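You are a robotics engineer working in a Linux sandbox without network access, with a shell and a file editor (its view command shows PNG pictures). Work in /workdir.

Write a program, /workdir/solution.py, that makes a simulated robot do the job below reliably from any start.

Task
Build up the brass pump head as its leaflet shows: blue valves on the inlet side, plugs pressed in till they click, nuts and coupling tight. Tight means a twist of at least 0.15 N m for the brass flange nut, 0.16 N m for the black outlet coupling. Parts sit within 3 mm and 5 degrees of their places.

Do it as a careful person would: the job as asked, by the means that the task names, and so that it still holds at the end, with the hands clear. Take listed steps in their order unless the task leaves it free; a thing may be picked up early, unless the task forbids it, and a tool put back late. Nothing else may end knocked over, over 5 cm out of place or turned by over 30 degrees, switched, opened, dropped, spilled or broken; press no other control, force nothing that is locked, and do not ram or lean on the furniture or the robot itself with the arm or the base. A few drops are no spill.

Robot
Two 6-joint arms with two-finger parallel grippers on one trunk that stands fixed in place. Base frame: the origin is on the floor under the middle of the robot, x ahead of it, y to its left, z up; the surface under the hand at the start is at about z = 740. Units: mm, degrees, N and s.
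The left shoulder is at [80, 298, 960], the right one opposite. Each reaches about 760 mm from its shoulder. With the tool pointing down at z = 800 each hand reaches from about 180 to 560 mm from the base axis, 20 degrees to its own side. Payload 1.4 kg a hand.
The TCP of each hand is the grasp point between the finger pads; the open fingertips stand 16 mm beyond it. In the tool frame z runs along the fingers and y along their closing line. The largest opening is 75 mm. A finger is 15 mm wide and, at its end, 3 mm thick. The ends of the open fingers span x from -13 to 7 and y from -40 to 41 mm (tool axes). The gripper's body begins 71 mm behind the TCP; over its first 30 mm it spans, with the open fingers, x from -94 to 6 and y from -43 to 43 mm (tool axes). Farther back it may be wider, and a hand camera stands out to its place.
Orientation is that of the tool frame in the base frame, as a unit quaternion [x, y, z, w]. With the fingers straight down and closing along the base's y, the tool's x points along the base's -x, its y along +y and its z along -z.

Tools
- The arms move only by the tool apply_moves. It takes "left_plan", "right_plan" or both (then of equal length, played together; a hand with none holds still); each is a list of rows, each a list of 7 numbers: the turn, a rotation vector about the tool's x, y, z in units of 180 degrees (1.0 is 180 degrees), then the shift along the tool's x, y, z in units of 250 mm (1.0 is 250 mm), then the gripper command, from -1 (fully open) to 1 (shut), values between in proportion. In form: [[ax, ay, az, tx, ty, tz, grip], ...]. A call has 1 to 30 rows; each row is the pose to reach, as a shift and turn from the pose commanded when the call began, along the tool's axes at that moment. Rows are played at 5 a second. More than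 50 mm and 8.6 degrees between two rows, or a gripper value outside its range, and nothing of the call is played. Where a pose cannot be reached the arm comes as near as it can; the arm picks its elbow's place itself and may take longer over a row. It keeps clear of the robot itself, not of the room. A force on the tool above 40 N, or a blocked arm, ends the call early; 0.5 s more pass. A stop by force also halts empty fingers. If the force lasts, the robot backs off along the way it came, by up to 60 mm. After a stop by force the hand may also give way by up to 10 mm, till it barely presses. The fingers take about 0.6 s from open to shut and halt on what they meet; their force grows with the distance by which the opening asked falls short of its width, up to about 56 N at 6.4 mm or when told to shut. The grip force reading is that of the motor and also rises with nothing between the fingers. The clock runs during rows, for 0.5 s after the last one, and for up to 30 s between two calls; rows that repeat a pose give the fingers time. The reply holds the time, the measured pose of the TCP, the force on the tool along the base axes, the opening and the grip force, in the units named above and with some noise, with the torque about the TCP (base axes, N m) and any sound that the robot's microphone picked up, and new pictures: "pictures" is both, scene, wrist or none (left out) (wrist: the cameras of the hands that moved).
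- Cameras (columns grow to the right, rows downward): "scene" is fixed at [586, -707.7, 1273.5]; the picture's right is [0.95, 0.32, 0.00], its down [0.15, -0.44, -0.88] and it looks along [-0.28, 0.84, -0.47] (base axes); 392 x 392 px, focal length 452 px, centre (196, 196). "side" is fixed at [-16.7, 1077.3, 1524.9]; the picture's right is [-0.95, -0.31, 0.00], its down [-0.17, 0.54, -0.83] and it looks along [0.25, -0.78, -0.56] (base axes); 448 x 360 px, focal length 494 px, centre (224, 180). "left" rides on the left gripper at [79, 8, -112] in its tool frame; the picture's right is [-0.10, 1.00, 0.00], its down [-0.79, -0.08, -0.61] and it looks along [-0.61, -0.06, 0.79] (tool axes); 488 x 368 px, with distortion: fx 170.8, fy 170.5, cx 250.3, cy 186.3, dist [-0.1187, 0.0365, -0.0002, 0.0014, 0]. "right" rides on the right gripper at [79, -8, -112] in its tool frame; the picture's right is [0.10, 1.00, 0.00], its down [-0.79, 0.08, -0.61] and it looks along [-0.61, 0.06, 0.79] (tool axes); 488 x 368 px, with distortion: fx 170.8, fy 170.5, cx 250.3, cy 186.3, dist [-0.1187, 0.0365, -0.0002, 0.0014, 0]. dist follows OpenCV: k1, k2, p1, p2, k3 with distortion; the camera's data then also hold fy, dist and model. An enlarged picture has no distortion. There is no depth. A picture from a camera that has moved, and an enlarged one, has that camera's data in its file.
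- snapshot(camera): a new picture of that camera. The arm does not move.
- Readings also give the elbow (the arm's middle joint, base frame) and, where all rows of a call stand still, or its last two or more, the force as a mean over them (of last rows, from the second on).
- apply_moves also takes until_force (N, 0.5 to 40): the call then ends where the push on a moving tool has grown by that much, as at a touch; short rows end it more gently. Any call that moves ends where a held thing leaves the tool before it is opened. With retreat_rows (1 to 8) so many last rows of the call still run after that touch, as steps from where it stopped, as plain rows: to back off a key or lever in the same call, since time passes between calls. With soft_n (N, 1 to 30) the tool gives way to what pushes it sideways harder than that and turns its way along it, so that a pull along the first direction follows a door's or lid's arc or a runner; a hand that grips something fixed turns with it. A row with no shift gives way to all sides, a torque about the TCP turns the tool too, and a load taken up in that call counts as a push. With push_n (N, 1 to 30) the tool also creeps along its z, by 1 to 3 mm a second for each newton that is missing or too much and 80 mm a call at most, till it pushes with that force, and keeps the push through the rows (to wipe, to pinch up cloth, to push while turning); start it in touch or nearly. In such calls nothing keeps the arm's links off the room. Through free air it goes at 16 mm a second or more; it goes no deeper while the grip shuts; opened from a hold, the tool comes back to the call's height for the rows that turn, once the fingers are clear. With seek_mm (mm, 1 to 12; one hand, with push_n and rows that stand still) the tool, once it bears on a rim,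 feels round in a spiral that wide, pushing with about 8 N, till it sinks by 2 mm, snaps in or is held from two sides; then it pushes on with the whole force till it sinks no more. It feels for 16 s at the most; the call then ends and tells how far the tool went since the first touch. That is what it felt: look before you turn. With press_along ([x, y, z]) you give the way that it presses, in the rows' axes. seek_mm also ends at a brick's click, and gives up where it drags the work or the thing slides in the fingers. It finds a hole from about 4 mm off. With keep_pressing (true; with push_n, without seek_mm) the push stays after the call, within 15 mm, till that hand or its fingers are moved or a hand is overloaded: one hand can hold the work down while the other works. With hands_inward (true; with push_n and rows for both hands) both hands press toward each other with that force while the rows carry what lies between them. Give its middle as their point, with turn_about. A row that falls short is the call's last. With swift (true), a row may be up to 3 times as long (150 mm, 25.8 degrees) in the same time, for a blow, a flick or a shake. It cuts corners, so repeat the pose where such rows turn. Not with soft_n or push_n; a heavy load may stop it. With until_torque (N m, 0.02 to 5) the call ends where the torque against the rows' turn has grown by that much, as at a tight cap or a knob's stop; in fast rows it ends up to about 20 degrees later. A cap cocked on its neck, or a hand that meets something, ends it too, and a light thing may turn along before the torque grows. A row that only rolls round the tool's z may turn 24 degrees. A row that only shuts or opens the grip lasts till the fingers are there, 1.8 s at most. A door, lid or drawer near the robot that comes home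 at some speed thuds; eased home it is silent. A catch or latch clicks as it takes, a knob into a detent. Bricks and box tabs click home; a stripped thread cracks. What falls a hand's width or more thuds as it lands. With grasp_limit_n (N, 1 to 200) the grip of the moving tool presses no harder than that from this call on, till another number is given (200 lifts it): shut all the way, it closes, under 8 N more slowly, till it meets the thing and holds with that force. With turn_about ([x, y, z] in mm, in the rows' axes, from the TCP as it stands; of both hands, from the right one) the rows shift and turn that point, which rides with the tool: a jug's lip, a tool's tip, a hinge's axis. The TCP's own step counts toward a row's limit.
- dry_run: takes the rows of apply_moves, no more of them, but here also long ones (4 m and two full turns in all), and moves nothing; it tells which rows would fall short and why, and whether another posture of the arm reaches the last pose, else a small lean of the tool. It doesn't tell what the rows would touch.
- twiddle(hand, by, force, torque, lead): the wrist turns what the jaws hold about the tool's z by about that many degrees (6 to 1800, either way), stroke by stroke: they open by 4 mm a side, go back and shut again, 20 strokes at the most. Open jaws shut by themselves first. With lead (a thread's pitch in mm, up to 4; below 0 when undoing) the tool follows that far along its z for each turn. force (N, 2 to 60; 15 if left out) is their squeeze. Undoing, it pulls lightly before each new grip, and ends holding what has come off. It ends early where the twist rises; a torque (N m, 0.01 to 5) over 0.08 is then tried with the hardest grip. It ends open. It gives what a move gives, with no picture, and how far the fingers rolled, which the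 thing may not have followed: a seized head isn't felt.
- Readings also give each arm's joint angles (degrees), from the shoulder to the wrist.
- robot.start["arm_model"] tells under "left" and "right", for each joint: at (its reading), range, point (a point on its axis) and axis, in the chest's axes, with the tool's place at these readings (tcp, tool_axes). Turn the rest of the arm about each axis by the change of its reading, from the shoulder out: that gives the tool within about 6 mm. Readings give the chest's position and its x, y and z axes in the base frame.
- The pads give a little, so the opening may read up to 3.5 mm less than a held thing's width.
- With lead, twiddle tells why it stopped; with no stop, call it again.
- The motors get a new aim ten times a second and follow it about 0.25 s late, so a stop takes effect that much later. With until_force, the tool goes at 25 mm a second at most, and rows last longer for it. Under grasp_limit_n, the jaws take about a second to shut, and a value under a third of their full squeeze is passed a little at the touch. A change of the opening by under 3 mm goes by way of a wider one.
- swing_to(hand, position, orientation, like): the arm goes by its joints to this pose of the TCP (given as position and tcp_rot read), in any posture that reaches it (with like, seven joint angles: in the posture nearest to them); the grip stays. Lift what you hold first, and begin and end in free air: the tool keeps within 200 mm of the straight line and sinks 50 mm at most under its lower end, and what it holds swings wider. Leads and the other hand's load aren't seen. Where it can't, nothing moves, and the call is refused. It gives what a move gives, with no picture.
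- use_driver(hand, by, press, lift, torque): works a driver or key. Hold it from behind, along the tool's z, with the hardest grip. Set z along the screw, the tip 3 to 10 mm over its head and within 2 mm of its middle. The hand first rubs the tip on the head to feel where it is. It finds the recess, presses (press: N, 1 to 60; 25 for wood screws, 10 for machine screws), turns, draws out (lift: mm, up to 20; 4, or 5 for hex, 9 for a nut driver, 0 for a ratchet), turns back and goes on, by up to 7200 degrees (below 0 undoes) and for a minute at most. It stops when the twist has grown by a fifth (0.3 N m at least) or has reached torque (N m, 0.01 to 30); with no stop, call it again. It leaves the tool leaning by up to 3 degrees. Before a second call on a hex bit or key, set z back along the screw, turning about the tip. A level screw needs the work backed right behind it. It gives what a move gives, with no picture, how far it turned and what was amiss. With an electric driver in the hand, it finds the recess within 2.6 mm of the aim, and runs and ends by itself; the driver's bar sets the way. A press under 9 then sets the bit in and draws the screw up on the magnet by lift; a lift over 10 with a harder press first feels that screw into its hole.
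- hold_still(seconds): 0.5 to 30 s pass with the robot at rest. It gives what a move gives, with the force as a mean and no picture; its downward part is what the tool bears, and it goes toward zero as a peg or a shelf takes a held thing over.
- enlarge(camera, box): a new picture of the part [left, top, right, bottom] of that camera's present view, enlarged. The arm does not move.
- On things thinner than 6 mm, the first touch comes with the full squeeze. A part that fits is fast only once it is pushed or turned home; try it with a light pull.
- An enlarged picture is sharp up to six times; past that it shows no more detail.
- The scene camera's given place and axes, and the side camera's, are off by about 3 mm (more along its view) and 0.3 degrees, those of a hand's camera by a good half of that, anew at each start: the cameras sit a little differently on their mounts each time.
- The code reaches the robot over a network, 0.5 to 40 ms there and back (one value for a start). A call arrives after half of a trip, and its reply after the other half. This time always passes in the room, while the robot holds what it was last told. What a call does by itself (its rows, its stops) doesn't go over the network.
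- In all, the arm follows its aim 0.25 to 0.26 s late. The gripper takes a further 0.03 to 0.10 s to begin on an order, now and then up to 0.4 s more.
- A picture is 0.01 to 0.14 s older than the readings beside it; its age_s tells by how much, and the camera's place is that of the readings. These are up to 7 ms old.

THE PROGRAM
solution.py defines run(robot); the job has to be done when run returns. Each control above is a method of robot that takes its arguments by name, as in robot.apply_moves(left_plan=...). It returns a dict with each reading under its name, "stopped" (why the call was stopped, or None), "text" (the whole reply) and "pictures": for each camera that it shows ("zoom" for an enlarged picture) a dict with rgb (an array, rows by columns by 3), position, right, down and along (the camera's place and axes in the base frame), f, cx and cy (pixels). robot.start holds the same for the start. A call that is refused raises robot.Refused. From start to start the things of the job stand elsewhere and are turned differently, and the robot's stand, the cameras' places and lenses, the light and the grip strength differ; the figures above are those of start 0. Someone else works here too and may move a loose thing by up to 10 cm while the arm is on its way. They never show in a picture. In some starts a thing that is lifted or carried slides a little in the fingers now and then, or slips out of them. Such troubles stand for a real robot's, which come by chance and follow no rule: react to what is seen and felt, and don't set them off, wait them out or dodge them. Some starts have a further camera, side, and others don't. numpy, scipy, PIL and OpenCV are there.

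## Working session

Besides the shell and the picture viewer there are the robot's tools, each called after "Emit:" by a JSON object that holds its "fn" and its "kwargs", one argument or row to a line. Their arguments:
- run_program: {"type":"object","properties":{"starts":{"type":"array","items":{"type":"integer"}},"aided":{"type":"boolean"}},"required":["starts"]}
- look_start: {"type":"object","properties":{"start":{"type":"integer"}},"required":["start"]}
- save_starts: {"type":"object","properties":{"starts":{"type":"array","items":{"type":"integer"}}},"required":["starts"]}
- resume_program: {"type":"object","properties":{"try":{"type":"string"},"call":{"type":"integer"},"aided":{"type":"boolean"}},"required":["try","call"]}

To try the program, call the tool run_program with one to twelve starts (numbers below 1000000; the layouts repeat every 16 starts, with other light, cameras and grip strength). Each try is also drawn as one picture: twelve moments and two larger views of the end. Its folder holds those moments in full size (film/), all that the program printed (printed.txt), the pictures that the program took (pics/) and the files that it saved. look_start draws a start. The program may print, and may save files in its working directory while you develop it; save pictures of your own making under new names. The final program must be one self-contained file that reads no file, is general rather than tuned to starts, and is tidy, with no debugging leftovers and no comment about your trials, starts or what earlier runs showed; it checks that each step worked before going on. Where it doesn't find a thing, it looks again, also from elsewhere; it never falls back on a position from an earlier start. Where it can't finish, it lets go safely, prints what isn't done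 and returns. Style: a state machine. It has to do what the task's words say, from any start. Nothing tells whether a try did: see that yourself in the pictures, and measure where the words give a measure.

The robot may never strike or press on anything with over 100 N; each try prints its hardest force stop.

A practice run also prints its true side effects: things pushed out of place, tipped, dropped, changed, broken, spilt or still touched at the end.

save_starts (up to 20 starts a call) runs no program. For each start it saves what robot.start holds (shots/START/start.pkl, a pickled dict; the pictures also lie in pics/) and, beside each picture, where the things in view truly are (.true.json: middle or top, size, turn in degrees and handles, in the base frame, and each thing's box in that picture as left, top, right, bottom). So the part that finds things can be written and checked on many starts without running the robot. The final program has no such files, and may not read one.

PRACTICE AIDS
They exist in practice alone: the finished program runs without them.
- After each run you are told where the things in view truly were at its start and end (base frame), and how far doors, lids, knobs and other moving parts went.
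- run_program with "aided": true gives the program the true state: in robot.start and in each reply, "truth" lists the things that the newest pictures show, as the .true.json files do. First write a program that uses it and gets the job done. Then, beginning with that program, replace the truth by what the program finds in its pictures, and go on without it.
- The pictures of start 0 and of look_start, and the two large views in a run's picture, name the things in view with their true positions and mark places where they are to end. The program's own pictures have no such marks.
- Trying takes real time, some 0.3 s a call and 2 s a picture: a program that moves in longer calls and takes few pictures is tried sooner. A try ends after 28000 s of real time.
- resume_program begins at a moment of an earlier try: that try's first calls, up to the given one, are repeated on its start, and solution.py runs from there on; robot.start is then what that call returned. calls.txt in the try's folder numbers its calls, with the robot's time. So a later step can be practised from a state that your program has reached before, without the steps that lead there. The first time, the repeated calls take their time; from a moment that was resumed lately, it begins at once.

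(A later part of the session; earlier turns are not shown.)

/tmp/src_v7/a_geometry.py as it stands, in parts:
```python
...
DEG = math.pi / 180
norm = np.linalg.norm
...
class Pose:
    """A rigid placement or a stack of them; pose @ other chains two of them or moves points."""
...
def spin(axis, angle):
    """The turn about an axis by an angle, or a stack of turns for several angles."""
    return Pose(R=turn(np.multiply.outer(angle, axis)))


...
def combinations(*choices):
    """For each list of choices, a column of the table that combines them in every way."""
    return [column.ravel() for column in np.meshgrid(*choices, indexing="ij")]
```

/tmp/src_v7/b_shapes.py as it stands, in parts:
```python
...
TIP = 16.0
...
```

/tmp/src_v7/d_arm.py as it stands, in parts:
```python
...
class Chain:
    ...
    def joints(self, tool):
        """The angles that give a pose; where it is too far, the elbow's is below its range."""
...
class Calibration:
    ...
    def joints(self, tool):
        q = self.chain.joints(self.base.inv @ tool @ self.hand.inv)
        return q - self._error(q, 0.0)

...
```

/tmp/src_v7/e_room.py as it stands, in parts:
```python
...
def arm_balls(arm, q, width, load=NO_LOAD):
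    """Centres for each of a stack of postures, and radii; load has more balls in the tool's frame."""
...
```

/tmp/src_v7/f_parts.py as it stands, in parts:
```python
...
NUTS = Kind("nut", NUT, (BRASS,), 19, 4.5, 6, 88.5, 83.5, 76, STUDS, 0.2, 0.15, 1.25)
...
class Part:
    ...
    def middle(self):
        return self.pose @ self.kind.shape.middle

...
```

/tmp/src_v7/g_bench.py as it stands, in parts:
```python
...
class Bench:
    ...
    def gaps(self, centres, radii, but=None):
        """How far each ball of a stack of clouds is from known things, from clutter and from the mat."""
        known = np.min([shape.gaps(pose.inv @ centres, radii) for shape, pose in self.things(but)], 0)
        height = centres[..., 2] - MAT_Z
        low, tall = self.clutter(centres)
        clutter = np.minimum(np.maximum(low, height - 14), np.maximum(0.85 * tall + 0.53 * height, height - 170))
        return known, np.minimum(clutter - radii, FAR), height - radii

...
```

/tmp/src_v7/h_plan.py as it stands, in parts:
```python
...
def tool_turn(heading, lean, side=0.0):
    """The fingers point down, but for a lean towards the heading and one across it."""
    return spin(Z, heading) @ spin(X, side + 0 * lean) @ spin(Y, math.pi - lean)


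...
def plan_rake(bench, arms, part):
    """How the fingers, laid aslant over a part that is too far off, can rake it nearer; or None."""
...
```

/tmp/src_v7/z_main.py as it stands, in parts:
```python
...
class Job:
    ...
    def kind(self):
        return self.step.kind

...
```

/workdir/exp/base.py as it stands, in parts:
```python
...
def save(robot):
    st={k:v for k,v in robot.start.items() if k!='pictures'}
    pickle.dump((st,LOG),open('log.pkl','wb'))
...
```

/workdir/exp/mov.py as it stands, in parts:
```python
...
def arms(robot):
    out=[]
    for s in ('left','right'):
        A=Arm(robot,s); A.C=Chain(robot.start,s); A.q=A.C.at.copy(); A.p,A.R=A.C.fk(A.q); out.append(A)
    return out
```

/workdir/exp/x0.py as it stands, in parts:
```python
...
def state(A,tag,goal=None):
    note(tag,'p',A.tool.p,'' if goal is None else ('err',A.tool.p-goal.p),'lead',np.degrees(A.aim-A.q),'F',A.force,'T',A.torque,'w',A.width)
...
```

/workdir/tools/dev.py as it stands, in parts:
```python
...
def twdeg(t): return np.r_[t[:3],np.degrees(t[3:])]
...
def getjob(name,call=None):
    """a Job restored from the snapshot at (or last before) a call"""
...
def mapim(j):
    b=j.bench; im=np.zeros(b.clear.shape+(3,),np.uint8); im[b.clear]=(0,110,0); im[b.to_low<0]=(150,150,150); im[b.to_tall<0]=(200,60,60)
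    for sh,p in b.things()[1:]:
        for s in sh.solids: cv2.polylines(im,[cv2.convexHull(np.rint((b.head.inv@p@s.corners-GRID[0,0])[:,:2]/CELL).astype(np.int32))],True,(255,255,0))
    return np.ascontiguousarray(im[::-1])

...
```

```bash
cd /workdir && cat src/d_arm.py src/e_room.py
```

```text
# ----------------------------------------------------------------------------------------------
# The arms. Their joints are: azimuth, shoulder, elbow, wrist pitch, wrist side and roll.
# ----------------------------------------------------------------------------------------------

AZIMUTH, SHOULDER, ELBOW, PITCH, SIDE, ROLL = range(6)
AXES = (Z, Y, Y, Y, X, Z)
LINKS = np.array([(20, 0, 0), (0, 0, 264), (-60, 0, 245), (0, 0, 74), (0, 0, 0), (44, 0, 166.3)])
LOWEST = np.array([-140, -85, 24, -87, -80, -117]) * DEG
HIGHEST = np.array([140, 115, 172, 87, 80, 117]) * DEG
FRICTION = np.array([0.3, 0.27, 0.3, 0.6, 0.7, 0.8]) * DEG     # how far an aim must lead its joint,
LOAD_FRICTION = np.array([0, 0.27, 0.22, 0.6, 0.4, 0]) * DEG   # and more for each 100 mm of lever
BALANCE = np.array([0, -0.2, -0.1, -0.1, 0, 0]) * DEG          # the lead at which a joint is at ease
STIFFNESS = np.array([80, 80, 80, 10, 10, 10]) * 1000.0        # N mm for each radian of lead
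SIDE_READING = np.array([0, 0, 0, 0, 90, 0])                   # what a straight wrist reads
OPEN = 75.0


class Mishap(Exception):
    """A step didn't go as it should."""


class Chain:
    """An arm's nominal kinematics, for one set of joint angles or a stack of them."""

    def __init__(self, foot):
        self.foot = np.asarray(foot, float)

    def frames(self, q):
        """The tool's pose, and each joint's axis with a point on it."""
        frame, axes, points = Pose(self.foot), [], []
        for angle, axis, link in zip(np.moveaxis(q, -1, 0), AXES, LINKS):
            frame = frame @ spin(axis, angle)
            axes.append(frame.R @ axis)
            points.append(frame.p)
            frame = frame @ Pose(link)
        return frame, np.stack(axes, -2), np.stack(points, -2)

    def pose(self, q):
        return self.frames(q)[0]

    def jacobian(self, q, point=(0, 0, 0)):
        """How a point of the tool moves and the tool turns with each joint, in the base's axes."""
        tool, axes, points = self.frames(q)
        return np.r_[np.cross(axes, tool @ point - points).T, axes.T]

    def levers(self, q, point=(-20, 0, -100)):
        """The lever about each joint of the hand's weight, or one at another point, in units of 100 mm."""
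        tool, axes, points = self.frames(q)
        return (np.cross(Z, (tool @ point)[..., None, :] - points) * axes).sum(-1) / 100

    def give(self, q, point, force):
        """How far the joints give under a weight at a point of the tool."""
        return 100 * self.levers(q, point) * force / STIFFNESS

    def friction(self, q):
        return FRICTION + LOAD_FRICTION * abs(self.levers(q))

    def joints(self, tool):
        """The angles that give a pose; where it is too far, the elbow's is below its range."""
        wrist = tool @ -LINKS[ROLL] - self.foot
        azimuth = np.arctan2(wrist[..., 1], wrist[..., 0])
        R = spin(Z, -azimuth).R @ tool.R
        pitch = np.arctan2(R[..., 0, 2], R[..., 2, 2]) % (2 * math.pi)
        out = norm(wrist[..., :2], axis=-1) - LINKS[AZIMUTH, 0] - LINKS[PITCH, 2] * np.sin(pitch)
        up = wrist[..., 2] - LINKS[PITCH, 2] * np.cos(pitch)
        upper, fore = norm(LINKS[SHOULDER]), norm(LINKS[ELBOW])
        bend = np.arccos(np.clip((out ** 2 + up ** 2 - upper ** 2 - fore ** 2) / (2 * upper * fore), -1, 1))
        shoulder = np.arctan2(out, up) - np.arctan2(fore * np.sin(bend), upper + fore * np.cos(bend))
        elbow = bend - math.atan2(LINKS[ELBOW, 0], LINKS[ELBOW, 2])
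        return np.stack([azimuth, shoulder, elbow, pitch - shoulder - elbow,
                         -np.arcsin(np.clip(R[..., 1, 2], -1, 1)), np.arctan2(R[..., 1, 0], R[..., 1, 1])], -1)


def slack(q):
    """How far joint angles are inside their ranges."""
    return np.minimum(q - LOWEST, HIGHEST - q).min(-1)


class Calibration:
    """What lies between an arm's readings and its hand's true pose, learned by a Kalman filter.

    The state's rows are the joints' offsets, play and sag, a twist of the arm's foot, one of the
    hand, and a remainder that holds only near the posture in which it was seen.
    """

    def __init__(self, chain):
        self.chain, self.seen_at = chain, np.zeros(6)
        self.state = np.zeros((6, 6))
        self.state[1] = np.array([-0.19, -0.11, -0.03, -0.09, -0.15, -0.15]) * DEG
        self.state[2] = np.array([0, 0.07, 0, 0.7, 0.4, 0.35]) * DEG
        self.remainder = spread(0.7, 0.2)
        self.covariance = np.diag(np.r_[
            (np.array([0.7, 0.7, 0.7, 2, 2, 3] + [0.03] * 6 + [0.01, 0.1, 0.1, 0.2, 0.2, 0.5]) * DEG) ** 2,
            np.diag(spread([7, 7, 3], 0.5)), np.diag(spread(2, 0.4)), np.diag(self.remainder)])

    def _causes(self, q, lead):
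        return np.array([np.ones_like(q), np.clip(lead / self.chain.friction(q), -1, 1), self.chain.levers(q)])

    def _error(self, q, lead):
        return np.einsum("c...j,cj->...j", self._causes(q, lead), self.state[:3])

    @property
    def base(self):
        return Pose(self.chain.foot).twisted(self.state[3]) @ Pose(-self.chain.foot)

    @property
    def hand(self):
        return Pose().twisted(self.state[4] + self.state[5])

    def pose(self, q, lead=0.0):
        return self.base @ self.chain.pose(q + self._error(q, lead)) @ self.hand

    def joints(self, tool):
        q = self.chain.joints(self.base.inv @ tool @ self.hand.inv)
        return q - self._error(q, 0.0)

    def _jacobian(self, q, lead):
        tool = self.chain.pose(q)
        by_joint = np.kron(np.eye(2), tool.R.T) @ self.chain.jacobian(q)
        return np.hstack([by_joint * cause for cause in self._causes(q, lead)]
                         + [(tool.inv @ Pose(self.chain.foot)).adjoint, np.eye(6), np.eye(6)])

    def doubt(self, q, lead):
        """Moves the filter on to this posture and gives the covariance of the hand's twist."""
        keep = math.exp(-norm(q - self.seen_at) / (25 * DEG) - 0.03)
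        self.seen_at = q
        self.state[5] *= keep
        self.covariance[30:] *= keep
        self.covariance[:, 30:] *= keep
        self.covariance[30:, 30:] += (1 - keep ** 2) * self.remainder
        jacobian = self._jacobian(q, lead)
        return jacobian @ self.covariance @ jacobian.T

    def learn(self, q, lead, tool, information, pull):
        """Takes in a sighting of the hand at the pose tool."""
        jacobian = self._jacobian(q, lead)
        self.covariance = np.linalg.inv(np.linalg.inv(self.covariance) + jacobian.T @ information @ jacobian)
        change = self.covariance @ jacobian.T @ (information @ self.pose(q, lead).twist_to(tool) + pull)
        self.state += change.reshape(6, 6)


def row_counts(poses):
    """How many rows each step along a stack of poses takes at full speed."""
    steps = poses[:-1].twist_to(poses[1:])
    return np.maximum(norm(steps[:, :3], axis=1) / 48, norm(steps[:, 3:], axis=1) / (8.3 * DEG))


class Arm:
    """One arm with its gripper and camera. q holds its read joint angles, aim the commanded ones."""

    def __init__(self, robot, side):
        self.robot, self.side = robot, side
        model = robot.start["arm_model"][side]
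        mirror = model["axis"][0][2]
        self.signs = np.array([mirror, 1, 1, 1, mirror, mirror])
        self.chain = Chain(np.r_[model["point"][0][:2], 0] + np.round(robot.start["chest position"]))
        self.calibration = Calibration(self.chain)
        self.lens = robot.start["pictures"][side]
        self.tint = mat_hue(hues(self.lens["rgb"]))
        self.aim = self._angles(model["at"])
        self.mount = self.chain.pose(self.aim).inv @ camera_pose(self.lens)
        self.opening, self.weight, self.heard = OPEN, 0.0, ""
        self.rest = np.array([math.copysign(50, self.chain.foot[1]), 0, 100, 75, 0, 0]) * DEG
        self._take(robot.start)

    def _angles(self, reading):
        return (np.delete(reading, 2) - SIDE_READING) * self.signs * DEG

    def _take(self, reply):
        q = self._angles(reply[self.side + "_joint angles"])
        jacobian = self.chain.jacobian(q)[:3]
        miss = reply[self.side + "_position"] - self.chain.pose(q).p
        self.q = q + jacobian.T @ np.linalg.solve(jacobian @ jacobian.T + 200 ** 2 * np.eye(3), miss)
        self.width, self.squeeze = reply[self.side + "_width"], reply[self.side + "_finger_force"]
        self.force = np.array(reply[self.side + "_wrist_force"])
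        self.torque = np.array(reply[self.side + "_ft_torque"])
        self.heard += str(reply.get("heard", ""))

    @property
    def tool(self):
        return self.calibration.pose(self.q, self.aim - self.q)

    @property
    def resting(self):
        return abs(self.q - self.rest).max() < 5 * DEG

    @property
    def clicked(self):
        return "snap" in self.heard or "click" in self.heard

    @property
    def friction(self):
        return self.chain.friction(self.q)

    def balanced(self, q):
        """The aims that keep the joints at ease at these angles, with what the hand carries."""
        return q + BALANCE - self.chain.give(q, (0, 0, TIP - 10), self.weight)

    @property
    def lead(self):
        return self.aim - self.balanced(self.q)

    def play(self, aims, opening=None, **options):
        """Sends the joints' aims as rows; tells whether a stop on torque ended them."""
        self.opening = self.opening if opening is None else opening
        aims = np.r_[[self.aim], aims]
        counts = np.ceil(1.02 * row_counts(self.chain.pose(aims)) + 1e-6).astype(int)
        aims = np.concatenate([np.linspace(a, b, n + 1)[1:] for a, b, n in zip(aims, aims[1:], counts)])
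        for part in np.array_split(aims, math.ceil(len(aims) / 30)):
            steps = self.chain.pose(self.aim).twist_to(self.chain.pose(part))
            rows = np.c_[steps[:, 3:] / math.pi, steps[:, :3] / 250, np.full(len(part), 1 - 2 * self.opening / OPEN)]
            reply = self.robot.apply_moves(**{self.side + "_plan": rows.tolist()}, **options)
            self._take(reply)
            self.aim = part[-1]
            if reply["stopped"] or "short by" in reply["text"]:
                self.aim = self.balanced(self.q)
                self.anchor()
            if not reply["stopped"] and abs(self.aim - part[-1]).max() > 5 * DEG:
                raise Mishap(f"the {self.side} arm didn't get there")
            if reply["stopped"] and "torque" not in reply["stopped"]:
                raise Mishap(f"the {self.side} arm was stopped: {reply['stopped']}")
            if reply["stopped"]:
                return True
        return False

    def anchor(self):
        """Sets the aim outright, for rows count from it and a stop leaves it unknown."""
        tool = self.chain.pose(self.aim)
        reading = np.insert(self.aim * self.signs / DEG + SIDE_READING, 2, 0)
        try:
            self._take(self.robot.swing_to(hand=self.side, position=tool.p.tolist(), like=reading.tolist(),
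                                           orientation=Rotation.from_matrix(tool.R).as_quat().tolist()))
        except self.robot.Refused:
            self.aim = self.q

    @property
    def eased(self):
        """An aim close to the present one at which no joint is about to slip."""
        return self.balanced(self.q) + np.clip(self.lead, -0.4 * self.friction, 0.4 * self.friction)

    def bearing_down(self, q, point, force):
        """The aim at which a point of the tool presses down with a force."""
        return q + BALANCE + self.chain.give(q, point, force) + self.chain.friction(q) * (np.arange(6) == SHOULDER)

    def follow(self, path, speed=0.9, rest=0):
        """Moves along joint angles, with each aim leading its joint by as much as friction needs."""
        path = np.r_[[self.q], path]
        along = np.r_[0, np.cumsum(row_counts(self.chain.pose(path)) + 1e-9)]
        count = math.ceil(along[-1] / speed) + 2
        pace = np.minimum(np.minimum(np.arange(count, 0, -1), np.arange(count) + 1), 3)
        stops = np.cumsum(pace) / pace.sum() * along[-1]
        at, way, aims = self.q, np.zeros(6), []
        for q in np.transpose([np.interp(stops, along, angles) for angles in path.T]):
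            moves = ((q - at) * way > 0) | (abs(q - at) > 0.1 * DEG)
            at, way = np.where(moves, q, at), np.where(moves, np.sign(q - at), way)
            aims.append(self.balanced(at) + self.chain.friction(at) * way)
        self.play(aims + aims[-1:] * rest)

    def glide(self, tool, speed=0.3, rest=0):
        """Moves the tool straight to a pose, or as far towards it as the joints allow."""
        path = self.calibration.joints(self.tool.twisted(np.outer(np.linspace(0, 1, 9)[1:], self.tool.twist_to(tool))))
        path = path[np.minimum.accumulate(slack(path)) > 1 * DEG]
        if len(path):
            self.follow(path, speed, rest)

    def grip(self, opening, limit=200):
        """Moves the fingers, and waits till they are there or squeeze something."""
        self.weight = 0.0
        if abs(self.lead).max() > 2 * DEG:
            self.play([self.eased])
        for _ in range(3):
            self.play([self.eased], opening, grasp_limit_n=limit)
            if abs(self.width - opening) < 3 or (not opening and self.squeeze > 18):
                break

    def look(self, points, least=0.0):
        """An enlarged picture round these points, without the gripper; None if they are out of view."""
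        box = picture_box(self.lens, (self.tool @ self.mount).inv @ points, least)
        if box is None:
            return None
        picture = self.robot.enlarge(camera=self.side, box=box)["pictures"]["zoom"]
        self.q = self.chain.joints(camera_pose(picture) @ self.mount.inv)
        to_camera = self.mount.inv.adjoint
        doubt = to_camera @ self.calibration.doubt(self.q, self.aim - self.q) @ to_camera.T
        view = View(picture, self.tint, self.tool @ self.mount, doubt)
        for piece in gripper_pieces(self.width + (7 if self.opening < self.width - 3 else 0)):
            view.hide(self.mount.inv @ piece, 2.0)
        return view

    def learn(self, view, fit, place):
        """Refines the calibration by the fit of a thing whose place is known."""
        to_thing = (self.mount @ fit.pose).inv.adjoint
        self.calibration.learn(self.q, self.aim - self.q, place @ (self.mount @ fit.pose).inv,
                               to_thing.T @ fit.information @ to_thing, -to_thing.T @ fit.pull)
        view.pose = self.tool @ self.mount
# ----------------------------------------------------------------------------------------------
# The robot's own body: its stand as a shape, and an arm as a cloud of balls (x, y, z, radius)
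# ----------------------------------------------------------------------------------------------

STAND_FRONT = 163.0
STAND = Shape([box(BLACK, -65, STAND_FRONT, -436, 436, 804, 857), Round(BLACK, 857, 1500, 45)]
              + [Round(BLACK, 857, 1020, 65, at=(60, y)) for y in (-300, 300)])


def ball_row(a, b, count, radius):
    return np.c_[np.linspace(a, b, count), np.full(count, radius)]


FINGER_BALLS = np.concatenate([
    ball_row((7 - r, r, z), (back + r, r, z), count, r)
    for z, back, r, count in ((14.5, -8, 1.5, 4), (10.5, -12, 1.8, 5), (6, -17, 2.3, 5), (1, -22, 2.7, 5),
                              (-5, -28, 3.2, 6), (-12, -35, 4, 6), (-21, -45, 5.2, 6), (-32, -58, 7, 6),
                              (-45, -74, 9.5, 6), (-62, -96, 11, 6))])
HAND_BALLS = np.concatenate(
    [ball_row((-8, y, -85), (-80, y, -85), 4, 15) for y in (-29, 0, 29)]
    + [ball_row((-44, 0, -115), (-44, 0, -180), 3, 34), ball_row((0, 0, -122), (66, 0, -126), 5, 10),
       ball_row((88, -6, -126), (88, 6, -126), 2, 15)])
NO_LOAD = np.zeros((0, 4))


def hand_balls(width):
    return np.concatenate([(FINGER_BALLS + [0, width / 2, 0, 0]) * [1, side, 1, 1] for side in (-1, 1)] + [HAND_BALLS])


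def arm_balls(arm, q, width, load=NO_LOAD):
    """Centres for each of a stack of postures, and radii; load has more balls in the tool's frame."""
    hand = np.r_[hand_balls(width), load]
    _, axes, points = arm.chain.frames(q)
    links = np.concatenate([np.linspace(points[:, ELBOW], points[:, PITCH], 6, axis=1),
                            (points[:, SIDE] - 52 * axes[:, SIDE])[:, None]], 1)
    return np.concatenate([arm.calibration.pose(q) @ hand[:, :3], links], 1), np.r_[hand[:, 3], [42] * 7]


def allowed(arm, q, width):
    """Which postures the robot lets its hand take so near the stand; it goes by its readings."""
    hand = hand_balls(width)
    return STAND.gaps(arm.chain.pose(q) @ hand[:, :3], hand[:, 3] * np.where(hand[:, 3] < 12, 1.55, 1)).min(1) > 3.5
```

```bash
cd /workdir && cat src/g_bench.py; cat tools/dev.py 2>/dev/null | head -80 || true; ls; ls tools
```

```text
# ----------------------------------------------------------------------------------------------
# The bench: the head as built so far, the loose parts, and a map of where the mat is clear
# ----------------------------------------------------------------------------------------------

CELL = 2.0
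LIKELY = 0.56    # the score from which a part is believed in


def level_grid(xs, ys, z):
    return np.stack(np.meshgrid(xs, ys, z), -1)[:, :, 0]


GRID = level_grid(np.arange(-400, 400, CELL), np.arange(-500, 500, CELL), 0.0)


def morph(mask, operation, radius):
    disc = cv2.getStructuringElement(cv2.MORPH_ELLIPSE, (2 * round(radius / CELL) + 1,) * 2)
    return cv2.morphologyEx(mask.astype(np.uint8), operation, disc) > 0


def signed_distance(mask):
    outside, inside = (cv2.distanceTransform(m.astype(np.uint8), cv2.DIST_L2, 5) for m in (~mask, mask))
    return CELL * np.clip(outside - inside, -500, 500)


def find_head(robot, camera):
    """The head's pose from the brass that a camera sees; None if it doesn't show there."""
    lens = robot.snapshot(camera=camera)["pictures"][camera]
    tint = mat_hue(hues(lens["rgb"]))
    view = View(robot.enlarge(camera=camera, box=[0, 0, *lens["rgb"].shape[1::-1]])["pictures"]["zoom"], tint)
    cells = level_grid(np.arange(200, 800, 4.0), np.arange(-500, 500, 4.0), MAT_Z + 40)
    row, column, shown = view.index(view.pixels(view.pose.inv @ cells))
    brass = cv2.GaussianBlur(view.stuff[row, column, BRASS] * shown, (0, 0), 12, borderType=cv2.BORDER_CONSTANT)
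    for _ in range(3):
        peak = cells.reshape(-1, 3)[brass.argmax()]
        brass[norm(cells - peak, axis=2) < 120] = 0
        frame = picture_box(lens, camera_pose(lens).inv @ ball(peak, 190))
        if frame is None:
            continue
        view = View(robot.enlarge(camera=camera, box=frame)["pictures"]["zoom"], tint)
        guesses = (Pose(peak - 40 * Z) @ spin(Z, yaw * DEG) for yaw in range(0, 360, 40))
        fit = max((fit_shape(view, HEAD, *view.expect(guess, spread([20, 20, 0.1], [0.05, 0.05, 15])))
                   for guess in guesses), key=lambda f: f.support)
        if fit.support > 0.62:
            head = view.pose @ fit.pose
            return Pose([*head.p[:2], MAT_Z]) @ spin(Z, head.yaw)
    return None


class Bench:
    def __init__(self, head):
        self.head, self.built, self.parts, self.failed_grips = head, HEAD, [], []
        self.clear = (head @ GRID)[..., 0] < STAND_FRONT + 20
        self.bare = np.zeros_like(self.clear)
        self.to_low = self.to_tall = signed_distance(self.bare)

    def seat(self, kind, place):
        return self.head @ Pose([*place, kind.seat])

    def build_up(self, fitted):
        self.built = Shape(HEAD.solids + [s.moved(np.r_[place, kind.seat]) for kind, place in fitted for s in kind.shape.solids])

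    def things(self, but=None):
        return [(STAND, Pose()), (self.built, self.head)] + [(p.kind.shape, p.pose) for p in self.parts if p is not but]

    def sight(self, arm, view):
        """Calibrates the arm on the head as its picture shows it; tells whether that worked."""
        if view is None:
            return False
        fit = fit_shape(view, self.built, *view.expect(self.head, spread(0.05, 0.02)))
        if fit.support < 0.52 or fit.count < 150:
            return False
        arm.learn(view, fit, self.head)
        return True

    def close_view(self, arm, point, radius):
        """An enlarged picture round a point, without what the robot's own stand hides."""
        view = arm.look(ball(point, radius), 60)
        if view is not None:
            ahead = [(x, point[1] + y, 857) for x in (STAND_FRONT - 60, STAND_FRONT) for y in range(-200, 201, 20)]
            ahead = view.pose.inv @ np.array(ahead)
            ahead = ahead[unit(ahead)[:, 2] > 0.2]
            if len(ahead) > 2:
                view.hide(ahead, 0.0)
        return view

    def inspect(self, arm, point, heading, kinds, expected=False):
        """Looks closely at a point and notes the part that lies there, if any."""
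        view = self.close_view(arm, point, 115 if COVERS in kinds else 42)
        part = view and identify(view, point, heading, kinds)
        if not part or part.score < LIKELY - 0.1 * (expected and norm(part.middle - point) < 8):
            return None
        self.parts = [other for other in self.parts if norm(other.middle - part.middle) > 16] + [part]
        return part

    def _covered(self, view, things):
        """The cells that these things hide in a picture."""
        mask, eye = np.zeros(GRID.shape[:2], np.uint8), self.head.inv @ view.pose.p
        for shape, pose in things:
            for solid in shape.solids:
                corners = self.head.inv @ pose @ solid.corners
                if corners[:, 2].max() < eye[2] - 10:
                    cells = (eye + (corners - eye) * eye[2] / (eye[2] - corners[:, 2:]) - GRID[0, 0]) / CELL
                    cv2.fillConvexPoly(mask, cv2.convexHull(np.rint(cells[:, :2]).astype(np.int32)), 1)
        return morph(mask, cv2.MORPH_DILATE, 4)

    def _gone(self, view, part):
        points, stuff = probes(view, part.kind.shape, view.pose.inv @ part.pose, 200)
        row, column, shown = view.index(view.pixels(view.pose.inv @ part.pose @ points[(stuff != MAT) & (stuff != ANY)]))
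        return (view.stuff[row, column, MAT] * shown).sum() > 0.6 * len(shown)

    def scan(self, arm, centre, radius):
        """Brings the parts and the map up to date round a point."""
        view = self.close_view(arm, centre, radius)
        if view is None:
            return
        self.parts = [p for p in self.parts if norm(p.middle - centre) > radius or not self._gone(view, p)]
        cells = self.head @ GRID
        row, column, shown = view.index(view.pixels(view.pose.inv @ cells))
        stuff = view.stuff[row, column]
        mat = shown & (stuff[..., MAT] > 0.5)
        odd = shown & ~mat & ~self._covered(view, self.things())
        odd &= ~morph(morph(odd, cv2.MORPH_ERODE, 35), cv2.MORPH_DILATE, 39) & (stuff[..., WOOD] < 0.5)
        count, labels = cv2.connectedComponents(morph(odd, cv2.MORPH_OPEN, 4).astype(np.uint8))
        for blob in (labels == k for k in range(1, count)):
            middle, size, angle = cv2.minAreaRect(cells[blob][:, :2].astype(np.float32))
            point = view.on_level(view.pixels(view.pose.inv @ np.r_[middle, MAT_Z]), MAT_Z + 11)
            look = stuff[blob].mean(0)
            kinds = [k for k in KINDS if (k is COVERS) == (max(size) > 110) and look[list(k.stuffs)].sum() > 0.15]
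            if kinds and blob.sum() > 24 and norm(point - centre) < radius:
                self.inspect(arm, point, (angle + 90 * (size[0] > size[1])) * DEG, kinds)
        self.clear &= ~morph(shown & (stuff[..., WOOD] > 0.5), cv2.MORPH_OPEN, 2)
        self.clear |= mat | self._covered(view, self.things()[1:])
        self.bare |= mat
        self._chart()

    def _chart(self):
        """Whatever isn't clear is taken for low clutter, or for a tall, sloping thing where it is wide."""
        tall = morph(morph(~self.clear, cv2.MORPH_OPEN, 35), cv2.MORPH_DILATE, 16) & ~self.clear
        self.to_tall = signed_distance(morph(tall, cv2.MORPH_CLOSE, 25))
        self.to_low = signed_distance(morph(~self.clear, cv2.MORPH_OPEN, 2))

    def clutter(self, points):
        """How far the low and the tall clutter are from points, seen from above."""
        at = np.rint((self.head.inv @ points - GRID[0, 0])[..., 1::-1] / CELL).astype(int)
        at = tuple(np.moveaxis(np.clip(at, 0, np.array(GRID.shape[:2]) - 1), -1, 0))
        return self.to_low[at], self.to_tall[at]

    def gaps(self, centres, radii, but=None):
        """How far each ball of a stack of clouds is from known things, from clutter and from the mat."""
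        known = np.min([shape.gaps(pose.inv @ centres, radii) for shape, pose in self.things(but)], 0)
        height = centres[..., 2] - MAT_Z
        low, tall = self.clutter(centres)
        clutter = np.minimum(np.maximum(low, height - 14), np.maximum(0.85 * tall + 0.53 * height, height - 170))
        return known, np.minimum(clutter - radii, FAR), height - radii

    def room(self, points, but=None):
        """How far points are from anything on the mat, seen from above."""
        low, tall = self.clutter(points)
        level = (points * (X + Y) + (MAT_Z + 8) * Z).reshape(-1, 1, 3)
        known = np.min([shape.gaps(pose.inv @ level, np.array([FAR])) for shape, pose in self.things(but)[1:]], 0) + FAR
        return np.minimum(np.minimum(low, tall - 30), known.reshape(low.shape))

    def free_spots(self, radius):
        """Points of the mat with nothing within this radius."""
        bare = morph(morph(self.bare, cv2.MORPH_CLOSE, 4), cv2.MORPH_ERODE, radius)
        spots = self.head @ GRID[::12, ::12][bare[::12, ::12]]
        return spots[(self.room(spots) > radius) & (spots[:, 0] > STAND_FRONT + 80)]
import sys,glob,os,time
sys.path.insert(0,'/workdir/tools')
from io_ import *
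for _f in sorted(glob.glob('/workdir/src/[a-y]_*.py')): exec(compile(open(_f).read(),_f,'exec'))
def draw(view,items,im=None,scale=1):
    im=view.rgb.astype(np.uint8).copy() if im is None else im
    if scale!=1: im=cv2.resize(im,None,fx=scale,fy=scale,interpolation=cv2.INTER_CUBIC)
    for shape,pose,col in items:
        pts,pix,n,s=visible_edges(view,shape,pose)
        for p,nn in zip(pix,n):
            t=np.array([nn[1],-nn[0]])*.7
            a=((p-t+.5)*scale-.5)*16;b=((p+t+.5)*scale-.5)*16
            cv2.line(im,(int(a[0]),int(a[1])),(int(b[0]),int(b[1])),col,1,cv2.LINE_AA,4)
    return im
def label(im,t,y=12):
    cv2.putText(im,t,(2,y),0,.42,(0,0,0),3);cv2.putText(im,t,(2,y),0,.42,(255,255,0),1); return im
PAL=np.array([[0,110,0],[70,110,160],[220,170,0],[255,0,0],[0,0,255],[0,0,0],[200,200,200],[150,70,30],[0,0,0]],np.float32)
def stuffim(view):
    s=view.stuff.copy(); s[...,STEEL]-=s[...,BLACK]*.7
    im=np.clip(s@PAL,0,255); im[view.hidden>0]=im[view.hidden>0]*.5+[60,0,60]; return im.astype(np.uint8)
def twdeg(t): return np.r_[t[:3],np.degrees(t[3:])]
def oldrun(d):
    """pictures of exp runs matched with their log entries"""
    st,LOG=pickle.load(open(d+'/log.pkl','rb')); fs=sorted(glob.glob(d+'/pics/*zoom.png')); out=[]; last=st; hist=[]
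    for l in LOG:
        if 'left_position' in l['rep']: last=l['rep']; hist.append(l)
        if l['name']=='enlarge': out.append(dict(file=fs[len(out)],cam=l['kw']['camera'],rep=last,move=hist[-1] if hist else None))
    return st,out
def getrun(name):
    """log of a run, and a dict: call number -> picture file"""
    d=glob.glob('/workdir/runs/'+name+'*')[0] if not os.path.isdir('/workdir/runs/'+name) else '/workdir/runs/'+name
    st,LOG,FITS=pickle.load(open(d+'/log.pkl','rb')); fs=sorted(glob.glob(d+'/pics/*zoom.png'),key=lambda f:int(os.path.basename(f).split('_')[0]))
    Zs=[l['n'] for l in LOG if l['name']=='enlarge']
    return st,LOG,FITS,dict(zip(Zs,fs[len(fs)-len(Zs):]))
def truth(s):
    T=json.load(open(glob.glob(f'/workdir/shots/{s%16}/pics/*scene.true.json')[0])); return T if isinstance(T,list) else T['things']
def note(*a): pass

class Fake:
    class Refused(Exception): pass
    def __init__(s,st): s.start=dict(st,pictures={c:dict(p,rgb=np.zeros(p['rgb'],np.uint8)) for c,p in st['pictures'].items()})
def getjob(name,call=None):
    """a Job restored from the snapshot at (or last before) a call"""
    if 'Job' not in globals(): exec(compile(open('/workdir/src/z_main.py').read(),'/workdir/src/z_main.py','exec'),globals())
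    st,SN=pickle.load(open('/workdir/runs/'+name+'/snaps.pkl','rb')); S=SN[min(SN) if call is None else max(k for k in SN if k<=call)]
    j=Job(Fake(st)); b=j.bench=Bench(Pose(*S['head'])); b.parts=[Part(KINDS[k],Pose(p,R),s) for k,p,R,s in S['parts']]
    b.clear=np.unpackbits(S['clear']).reshape(b.clear.shape)>0; b._chart(); left=[(KINDS[k],p) for k,p in S['steps']]
    if len(left)>10 or call:
        j.done=[Step(s.kind,s.place,Pose()) for s in j.steps[:[(s.kind,s.place) for s in j.steps].index(left[0])]]; b.build_up((s.kind,s.place) for s in j.done)
    b.bare=np.unpackbits(S.get('bare',S['clear'])).reshape(b.clear.shape)>0
    j.steps=[Step(*s) for s in left]; j.arm=j.arms[S['arm']]
    for a,d in zip(j.arms,S['arms']):
        a.q,a.aim,a.opening,a.width=d['q'],d['aim'],d['opening'],d['width']; c=a.calibration; c.state,c.covariance,c.seen_at=d['state'],d['cov'],d['seen']
    return j
exec(compile(open('/workdir/src/z_main.py').read(),'/workdir/src/z_main.py','exec'))
np.set_printoptions(precision=2,suppress=True,linewidth=200)
def getview(r,n,w=75):
    st,LOG,FITS,F=getrun(r); l=LOG[n-1]; v=View(dict(l['rep']['pictures']['zoom'],rgb=np.array(Image.open(F[n]).convert('RGB'))),gettint(r,l['kw']['camera']),Pose(*l['cam'][:2]),l['cam'][2])
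    m=Pose((79,8 if l['kw']['camera']=='left' else -8,-112),turn(rotvec(np.array([[-.1,1,0],[-.79,-.08,-.61],[-.61,-.06,.79]] if l['kw']['camera']=='left' else [[.1,1,0],[-.79,.08,-.61],[-.61,.06,.79]]).T)))
    for g in gripper_pieces(w): v.hide(m.inv@g,2.)
    v.mount=m
    return v
def mapim(j):
    b=j.bench; im=np.zeros(b.clear.shape+(3,),np.uint8); im[b.clear]=(0,110,0); im[b.to_low<0]=(150,150,150); im[b.to_tall<0]=(200,60,60)
    for sh,p in b.things()[1:]:
        for s in sh.solids: cv2.polylines(im,[cv2.convexHull(np.rint((b.head.inv@p@s.corners-GRID[0,0])[:,:2]/CELL).astype(np.int32))],True,(255,255,0))
    return np.ascontiguousarray(im[::-1])

_T={}
def gettint(r,cam):
    if (r,cam) not in _T:
        f=glob.glob(f'/workdir/runs/{r}*/pics/000_{cam}.png'); _T[r,cam]=mat_hue(hues(np.array(Image.open(f[0]).convert('RGB')))) if f else MAT_HUE
    return _T[r,cam]
import functools
getrun=functools.lru_cache(4)(getrun)
exp
pics
py
runs
shots
solution.py
src
start0
tools
view
ba.py
build.py
covtest.py
d8.py
dev.py
hook.py
idtest.py
io_.py
mont.py
parts.py
pick.py
show.py
sub.py
```

```bash
cd /workdir && cat > /tmp/r1.py <<'E'
from dev import *
j=getjob('025_start120',1173); b=j.bench
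print(b.head.p, b.head.yaw/DEG)
for p in b.parts: print(p.kind.name,p.middle,p.score,[norm((p.middle-a.chain.foot)[:2]) for a in j.arms])
for a in j.arms: print(a.chain.foot, np.degrees(a.calibration.state[0]), twdeg(a.calibration.state[3]), twdeg(a.calibration.state[4]))
part=[p for p in b.parts if p.kind is NUTS][0]
t=time.time(); print(plan_rake(b,j.arms,part), time.time()-t)
arm=j.arms[1]
top=np.r_[part.middle[:2], (part.pose @ part.kind.shape.corners)[:, 2].max()]
hand, swing, slant, lean, beyond = combinations((-1, 1), np.arange(-36, 37, 9) * DEG, np.arange(45, 80, 4) * DEG, np.array([-10, 0, 10]) * DEG, (0, 0.35, 0.65))
outward = math.atan2(*(top - arm.chain.foot)[1::-1]); way=spin(Z, outward) @ -X
tools = (Pose(top - np.outer(beyond, part.kind.widest * way)) @ tool_turn(outward + swing + hand * math.pi / 2, lean, -hand * slant) @ Pose(-TIP * Z))
q=arm.calibration.joints(tools)
c,r=arm_balls(arm,q,0); kn,cl,mat=b.gaps(c,r,part)
for k in np.flatnonzero((swing==0)&(lean==0)):
    print(hand[k],round(slant[k]/DEG),beyond[k],np.degrees(q[k]).round(0),(kn[k]-r/8).min().round(1),cl[k].min().round(1),(mat[k]-r/8).min().round(1))
Image.fromarray(mapim(j)).save('view/m.png')
E
./py /tmp/r1.py; grep -n "identify nut" runs/025_start136/notes.txt | head -20; grep -n "DRAG" -A6 runs/025_start136/notes.txt | head -50
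```

```text
[547.31  95.63 740.  ] 44.924678264091106
coupling [ 536.94 -204.62  765.06] 0.6868073900298808 [np.float64(694.3426750501999), np.float64(486.386472338488)]
jetter [ 614.09 -116.08  753.  ] 0.8158162590725815 [np.float64(692.9139370360956), np.float64(583.8142196239457)]
nut [727.94 -27.45 746.88] 0.7493816385604315 [np.float64(743.8909120594225), np.float64(721.4069654640269)]
[ 60. 300. 960.] [0.2  0.37 0.52 0.07 1.17 2.62] [ 2.95 -3.16 -2.38  0.16 -1.15  0.1 ] [1.55 1.14 1.5  0.07 0.13 0.01]
[  60. -300.  960.] [-0.39  0.18 -0.12 -4.02 -1.59  0.54] [-17.46  -1.84  -0.13   0.03  -0.65  -0.2 ] [-0.46  1.22 -1.48  0.07 -0.17 -0.03]
None 1.9622564315795898
-1 45 0.0 [18. 93. 14. 32. -2. 86.] 5.6 -5.8 13.4
-1 45 0.35 [18. 93. 14. 32. -2. 86.] 5.8 -5.6 13.8
-1 45 0.65 [18. 93. 14. 32. -2. 86.] 6.0 -5.5 14.1
-1 49 0.0 [18. 94. 14. 26. -2. 87.] -2.5 -12.6 13.0
-1 49 0.35 [18. 94. 14. 26. -2. 87.] -2.2 -12.3 13.6
-1 49 0.65 [18. 94. 14. 27. -2. 87.] -1.8 -12.1 14.1
-1 53 0.0 [18. 96. 14. 21. -3. 87.] -10.4 -16.7 12.2
-1 53 0.35 [18. 96. 14. 21. -2. 87.] -10.1 -16.5 13.0
-1 53 0.65 [18. 96. 14. 21. -2. 87.] -9.8 -17.4 13.7
-1 57 0.0 [18. 90. 31.  6. -3. 87.] -11.9 9.6 11.7
-1 57 0.35 [18. 98. 14. 15. -3. 87.] -14.1 -23.1 12.1
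-1 57 0.65 [18. 98. 14. 15. -3. 87.] -14.6 -21.5 12.9
-1 61 0.0 [18. 88. 39. -4. -3. 87.] -15.4 19.4 11.6
-1 61 0.35 [18. 92. 29.  2. -3. 87.] -15.5 -2.8 11.6
-1 61 0.65 [18. 99. 14.  9. -3. 87.] -15.1 -27.2 12.0
-1 65 0.0 [ 18.  87.  44. -12.  -3.  88.] -13.6 20.9 11.4
-1 65 0.35 [18. 91. 36. -8. -3. 88.] -17.3 4.0 11.4
-1 65 0.65 [18. 96. 25. -2. -3. 88.] -17.3 -16.0 11.4
-1 69 0.0 [ 18.  88.  46. -19.  -3.  88.] -13.6 17.4 6.1
-1 69 0.35 [ 18.  91.  39. -16.  -3.  88.] -19.2 2.7 6.1
-1 69 0.65 [ 18.  95.  31. -11.  -3.  88.] -17.9 -13.9 6.1
-1 73 0.0 [ 18.  90.  47. -26.  -3.  88.] -10.3 10.2 -1.3
-1 73 0.35 [ 18.  93.  41. -22.  -3.  88.] -9.9 -3.6 -1.3
-1 73 0.65 [ 18.  96.  33. -18.  -3.  88.] -11.3 -16.4 -1.3
-1 77 0.0 [ 18.  92.  47. -32.  -3.  89.] -19.4 -0.3 -8.6
-1 77 0.35 [ 18.  95.  40. -28.  -3.  89.] -16.4 -13.6 -8.6
-1 77 0.65 [ 18.  98.  33. -24.  -3.  89.] -12.7 -23.3 -8.6
1 45 0.0 [ 26.  93.  14.  32.   4. -88.] -12.0 -4.5 13.4
1 45 0.35 [ 26.  93.  14.  32.   4. -88.] -12.0 -4.4 13.7
1 45 0.65 [ 26.  93.  14.  32.   4. -88.] -11.9 -4.4 14.0
1 49 0.0 [ 27.  94.  14.  27.   5. -88.] -15.1 -8.1 13.0
1 49 0.35 [ 26.  94.  14.  27.   5. -88.] -15.3 -7.9 13.6
1 49 0.65 [ 26.  94.  14.  27.   4. -88.] -15.5 -7.8 14.0
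1 53 0.0 [ 27.  96.  14.  21.   5. -88.] -13.5 -11.6 12.2
1 53 0.35 [ 27.  96.  14.  21.   5. -88.] -13.4 -11.8 13.0
1 53 0.65 [ 26.  96.  14.  21.   5. -88.] -14.1 -11.6 13.7
1 57 0.0 [ 27.  90.  30.   7.   5. -88.] -17.4 9.6 11.8
1 57 0.35 [ 27.  97.  14.  15.   5. -88.] -17.0 -15.6 12.1
1 57 0.65 [ 27.  97.  14.  15.   5. -88.] -16.6 -15.3 13.0
1 61 0.0 [ 27.  87.  39.  -3.   5. -89.] -15.9 20.5 11.6
1 61 0.35 [ 27.  92.  29.   2.   5. -89.] -17.9 -1.4 11.6
1 61 0.65 [ 27.  99.  14.  10.   5. -89.] -19.0 -21.4 12.0
1 65 0.0 [ 27.  87.  44. -12.   5. -89.] -16.9 22.5 11.5
1 65 0.35 [ 27.  90.  36.  -8.   5. -89.] -17.0 5.7 11.5
1 65 0.65 [ 27.  95.  26.  -2.   5. -89.] -23.3 -10.6 11.5
1 69 0.0 [ 27.  87.  47. -19.   5. -89.] -19.3 19.6 6.1
1 69 0.35 [ 27.  91.  40. -15.   5. -89.] -19.3 5.0 6.1
1 69 0.65 [ 27.  94.  32. -11.   5. -89.] -22.5 -8.0 6.1
1 73 0.0 [ 27.  89.  48. -26.   6. -89.] -24.7 12.8 -1.2
1 73 0.35 [ 27.  92.  41. -22.   6. -89.] -24.8 -0.4 -1.3
1 73 0.65 [ 27.  95.  34. -18.   6. -89.] -22.0 -10.2 -1.3
1 77 0.0 [ 27.  91.  48. -32.   6. -90.] -22.5 2.7 -8.6
1 77 0.35 [ 27.  94.  41. -28.   6. -90.] -22.5 -7.3 -8.6
1 77 0.65 [ 27.  97.  34. -24.   6. -90.] -19.9 -15.3 -8.6
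327:[389 538s]   identify nut 0.77 [502.1 -147.6 746.9] tilt 0 heading 20
425:[613 878s]   identify nut 0.80 [692.2 -144.7 746.9] tilt 0 heading -7
538:[793 1197s]   identify nut 0.79 [660. -205.1 746.9] tilt 0 heading -19
551:[806 1218s]   identify nut 0.79 [390.9 91.9 746.9] tilt 0 heading -30
556:[812 1228s]   identify nut 0.76 [389.3 91. 746.8] tilt 0 heading 30
653:[1024 1563s]   identify nut 0.70 [723.5 -25.2 746.7] tilt 0 heading -1
662:[1037 1583s]   identify nut 0.79 [720.2 -21.4 746.9] tilt 0 heading 0
668:[1043 1595s]   identify nut 0.62 [723. -24.8 746.6] tilt 0 heading 5
678:[1056 1616s]   identify nut 0.77 [680.7 -34.6 746.9] tilt 0 heading 0
683:[1060 1629s]   identify nut 0.67 [683.7 -33.7 746.9] tilt 0 heading 0
693:[1073 1652s]   identify nut 0.73 [651.3 -43.2 746.9] tilt 0 heading 1
697:[1078 1659s]   identify nut 0.63 [654.7 -41.6 747.] tilt 0 heading 23
656:[1024 1563s] DRAG
657-[1026 1570s]   trim [-0.25 -4.28 -0.] [0.45 1.87 -1.29 1.56 0.72 0.65]
658-[1027 1572s]   trim [-1.01 -0.33 -0.] [0.16 0.88 -0.43 1.11 0.56 0.32]
659-[1028 1574s]   hooked [-1.96 -0.22 -1.62]
660-[1030 1577s]   dragged [-41.6 -29.87 -17.32] [-40.54 -44.24 0.] [-0.88 0.07 2.27 4.57 0.22 0.5] [9.4 5.1 -1.9]
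661-[1032 1578s] SEARCH
662-[1037 1583s]   identify nut 0.79 [720.2 -21.4 746.9] tilt 0 heading 0
--
671:[1043 1595s] DRAG
672-[1045 1604s]   trim [1.88 -2.93 -0.] [0.43 1.81 0.67 1.19 0.83 0.68]
673-[1046 1605s]   trim [-0.27 0.39 -0.] [0.14 0.78 0.28 0.67 0.65 0.33]
674-[1047 1607s]   hooked [0.24 0.99 2.55]
675-[1049 1610s]   dragged [-47.01 -15.72 -3.56] [-55.41 -23. 0.] [-0.27 0.71 2.39 5.06 -0.13 0.39] [8.1 2.5 -0.7]
676-[1051 1612s] SEARCH
677-[1055 1616s]   identify coupling 0.47 [749.4 -121.2 756.] tilt 97 heading -37
--
686:[1060 1629s] DRAG
687-[1062 1640s]   trim [-1.92 -0.9 -0.] [0.17 1.79 -1.08 1.11 0.52 -0.]
688-[1063 1642s]   trim [-0.64 0. -0.] [0.11 0.83 -0.51 1.13 0.31 0.1]
689-[1064 1644s]   hooked [-0.63 -0.02 -0.01]
690-[1066 1647s]   dragged [-27.63 -9.7 -1.51] [-36.79 -15.71 0.] [-0.22 0.77 2.56 5.35 -0.09 -0.92] [7.3 3.7 1.2]
691-[1068 1648s] SEARCH
692-[1072 1652s]   identify plug 0.48 [742.9 -99.8 753.2] tilt 88 heading -126
```

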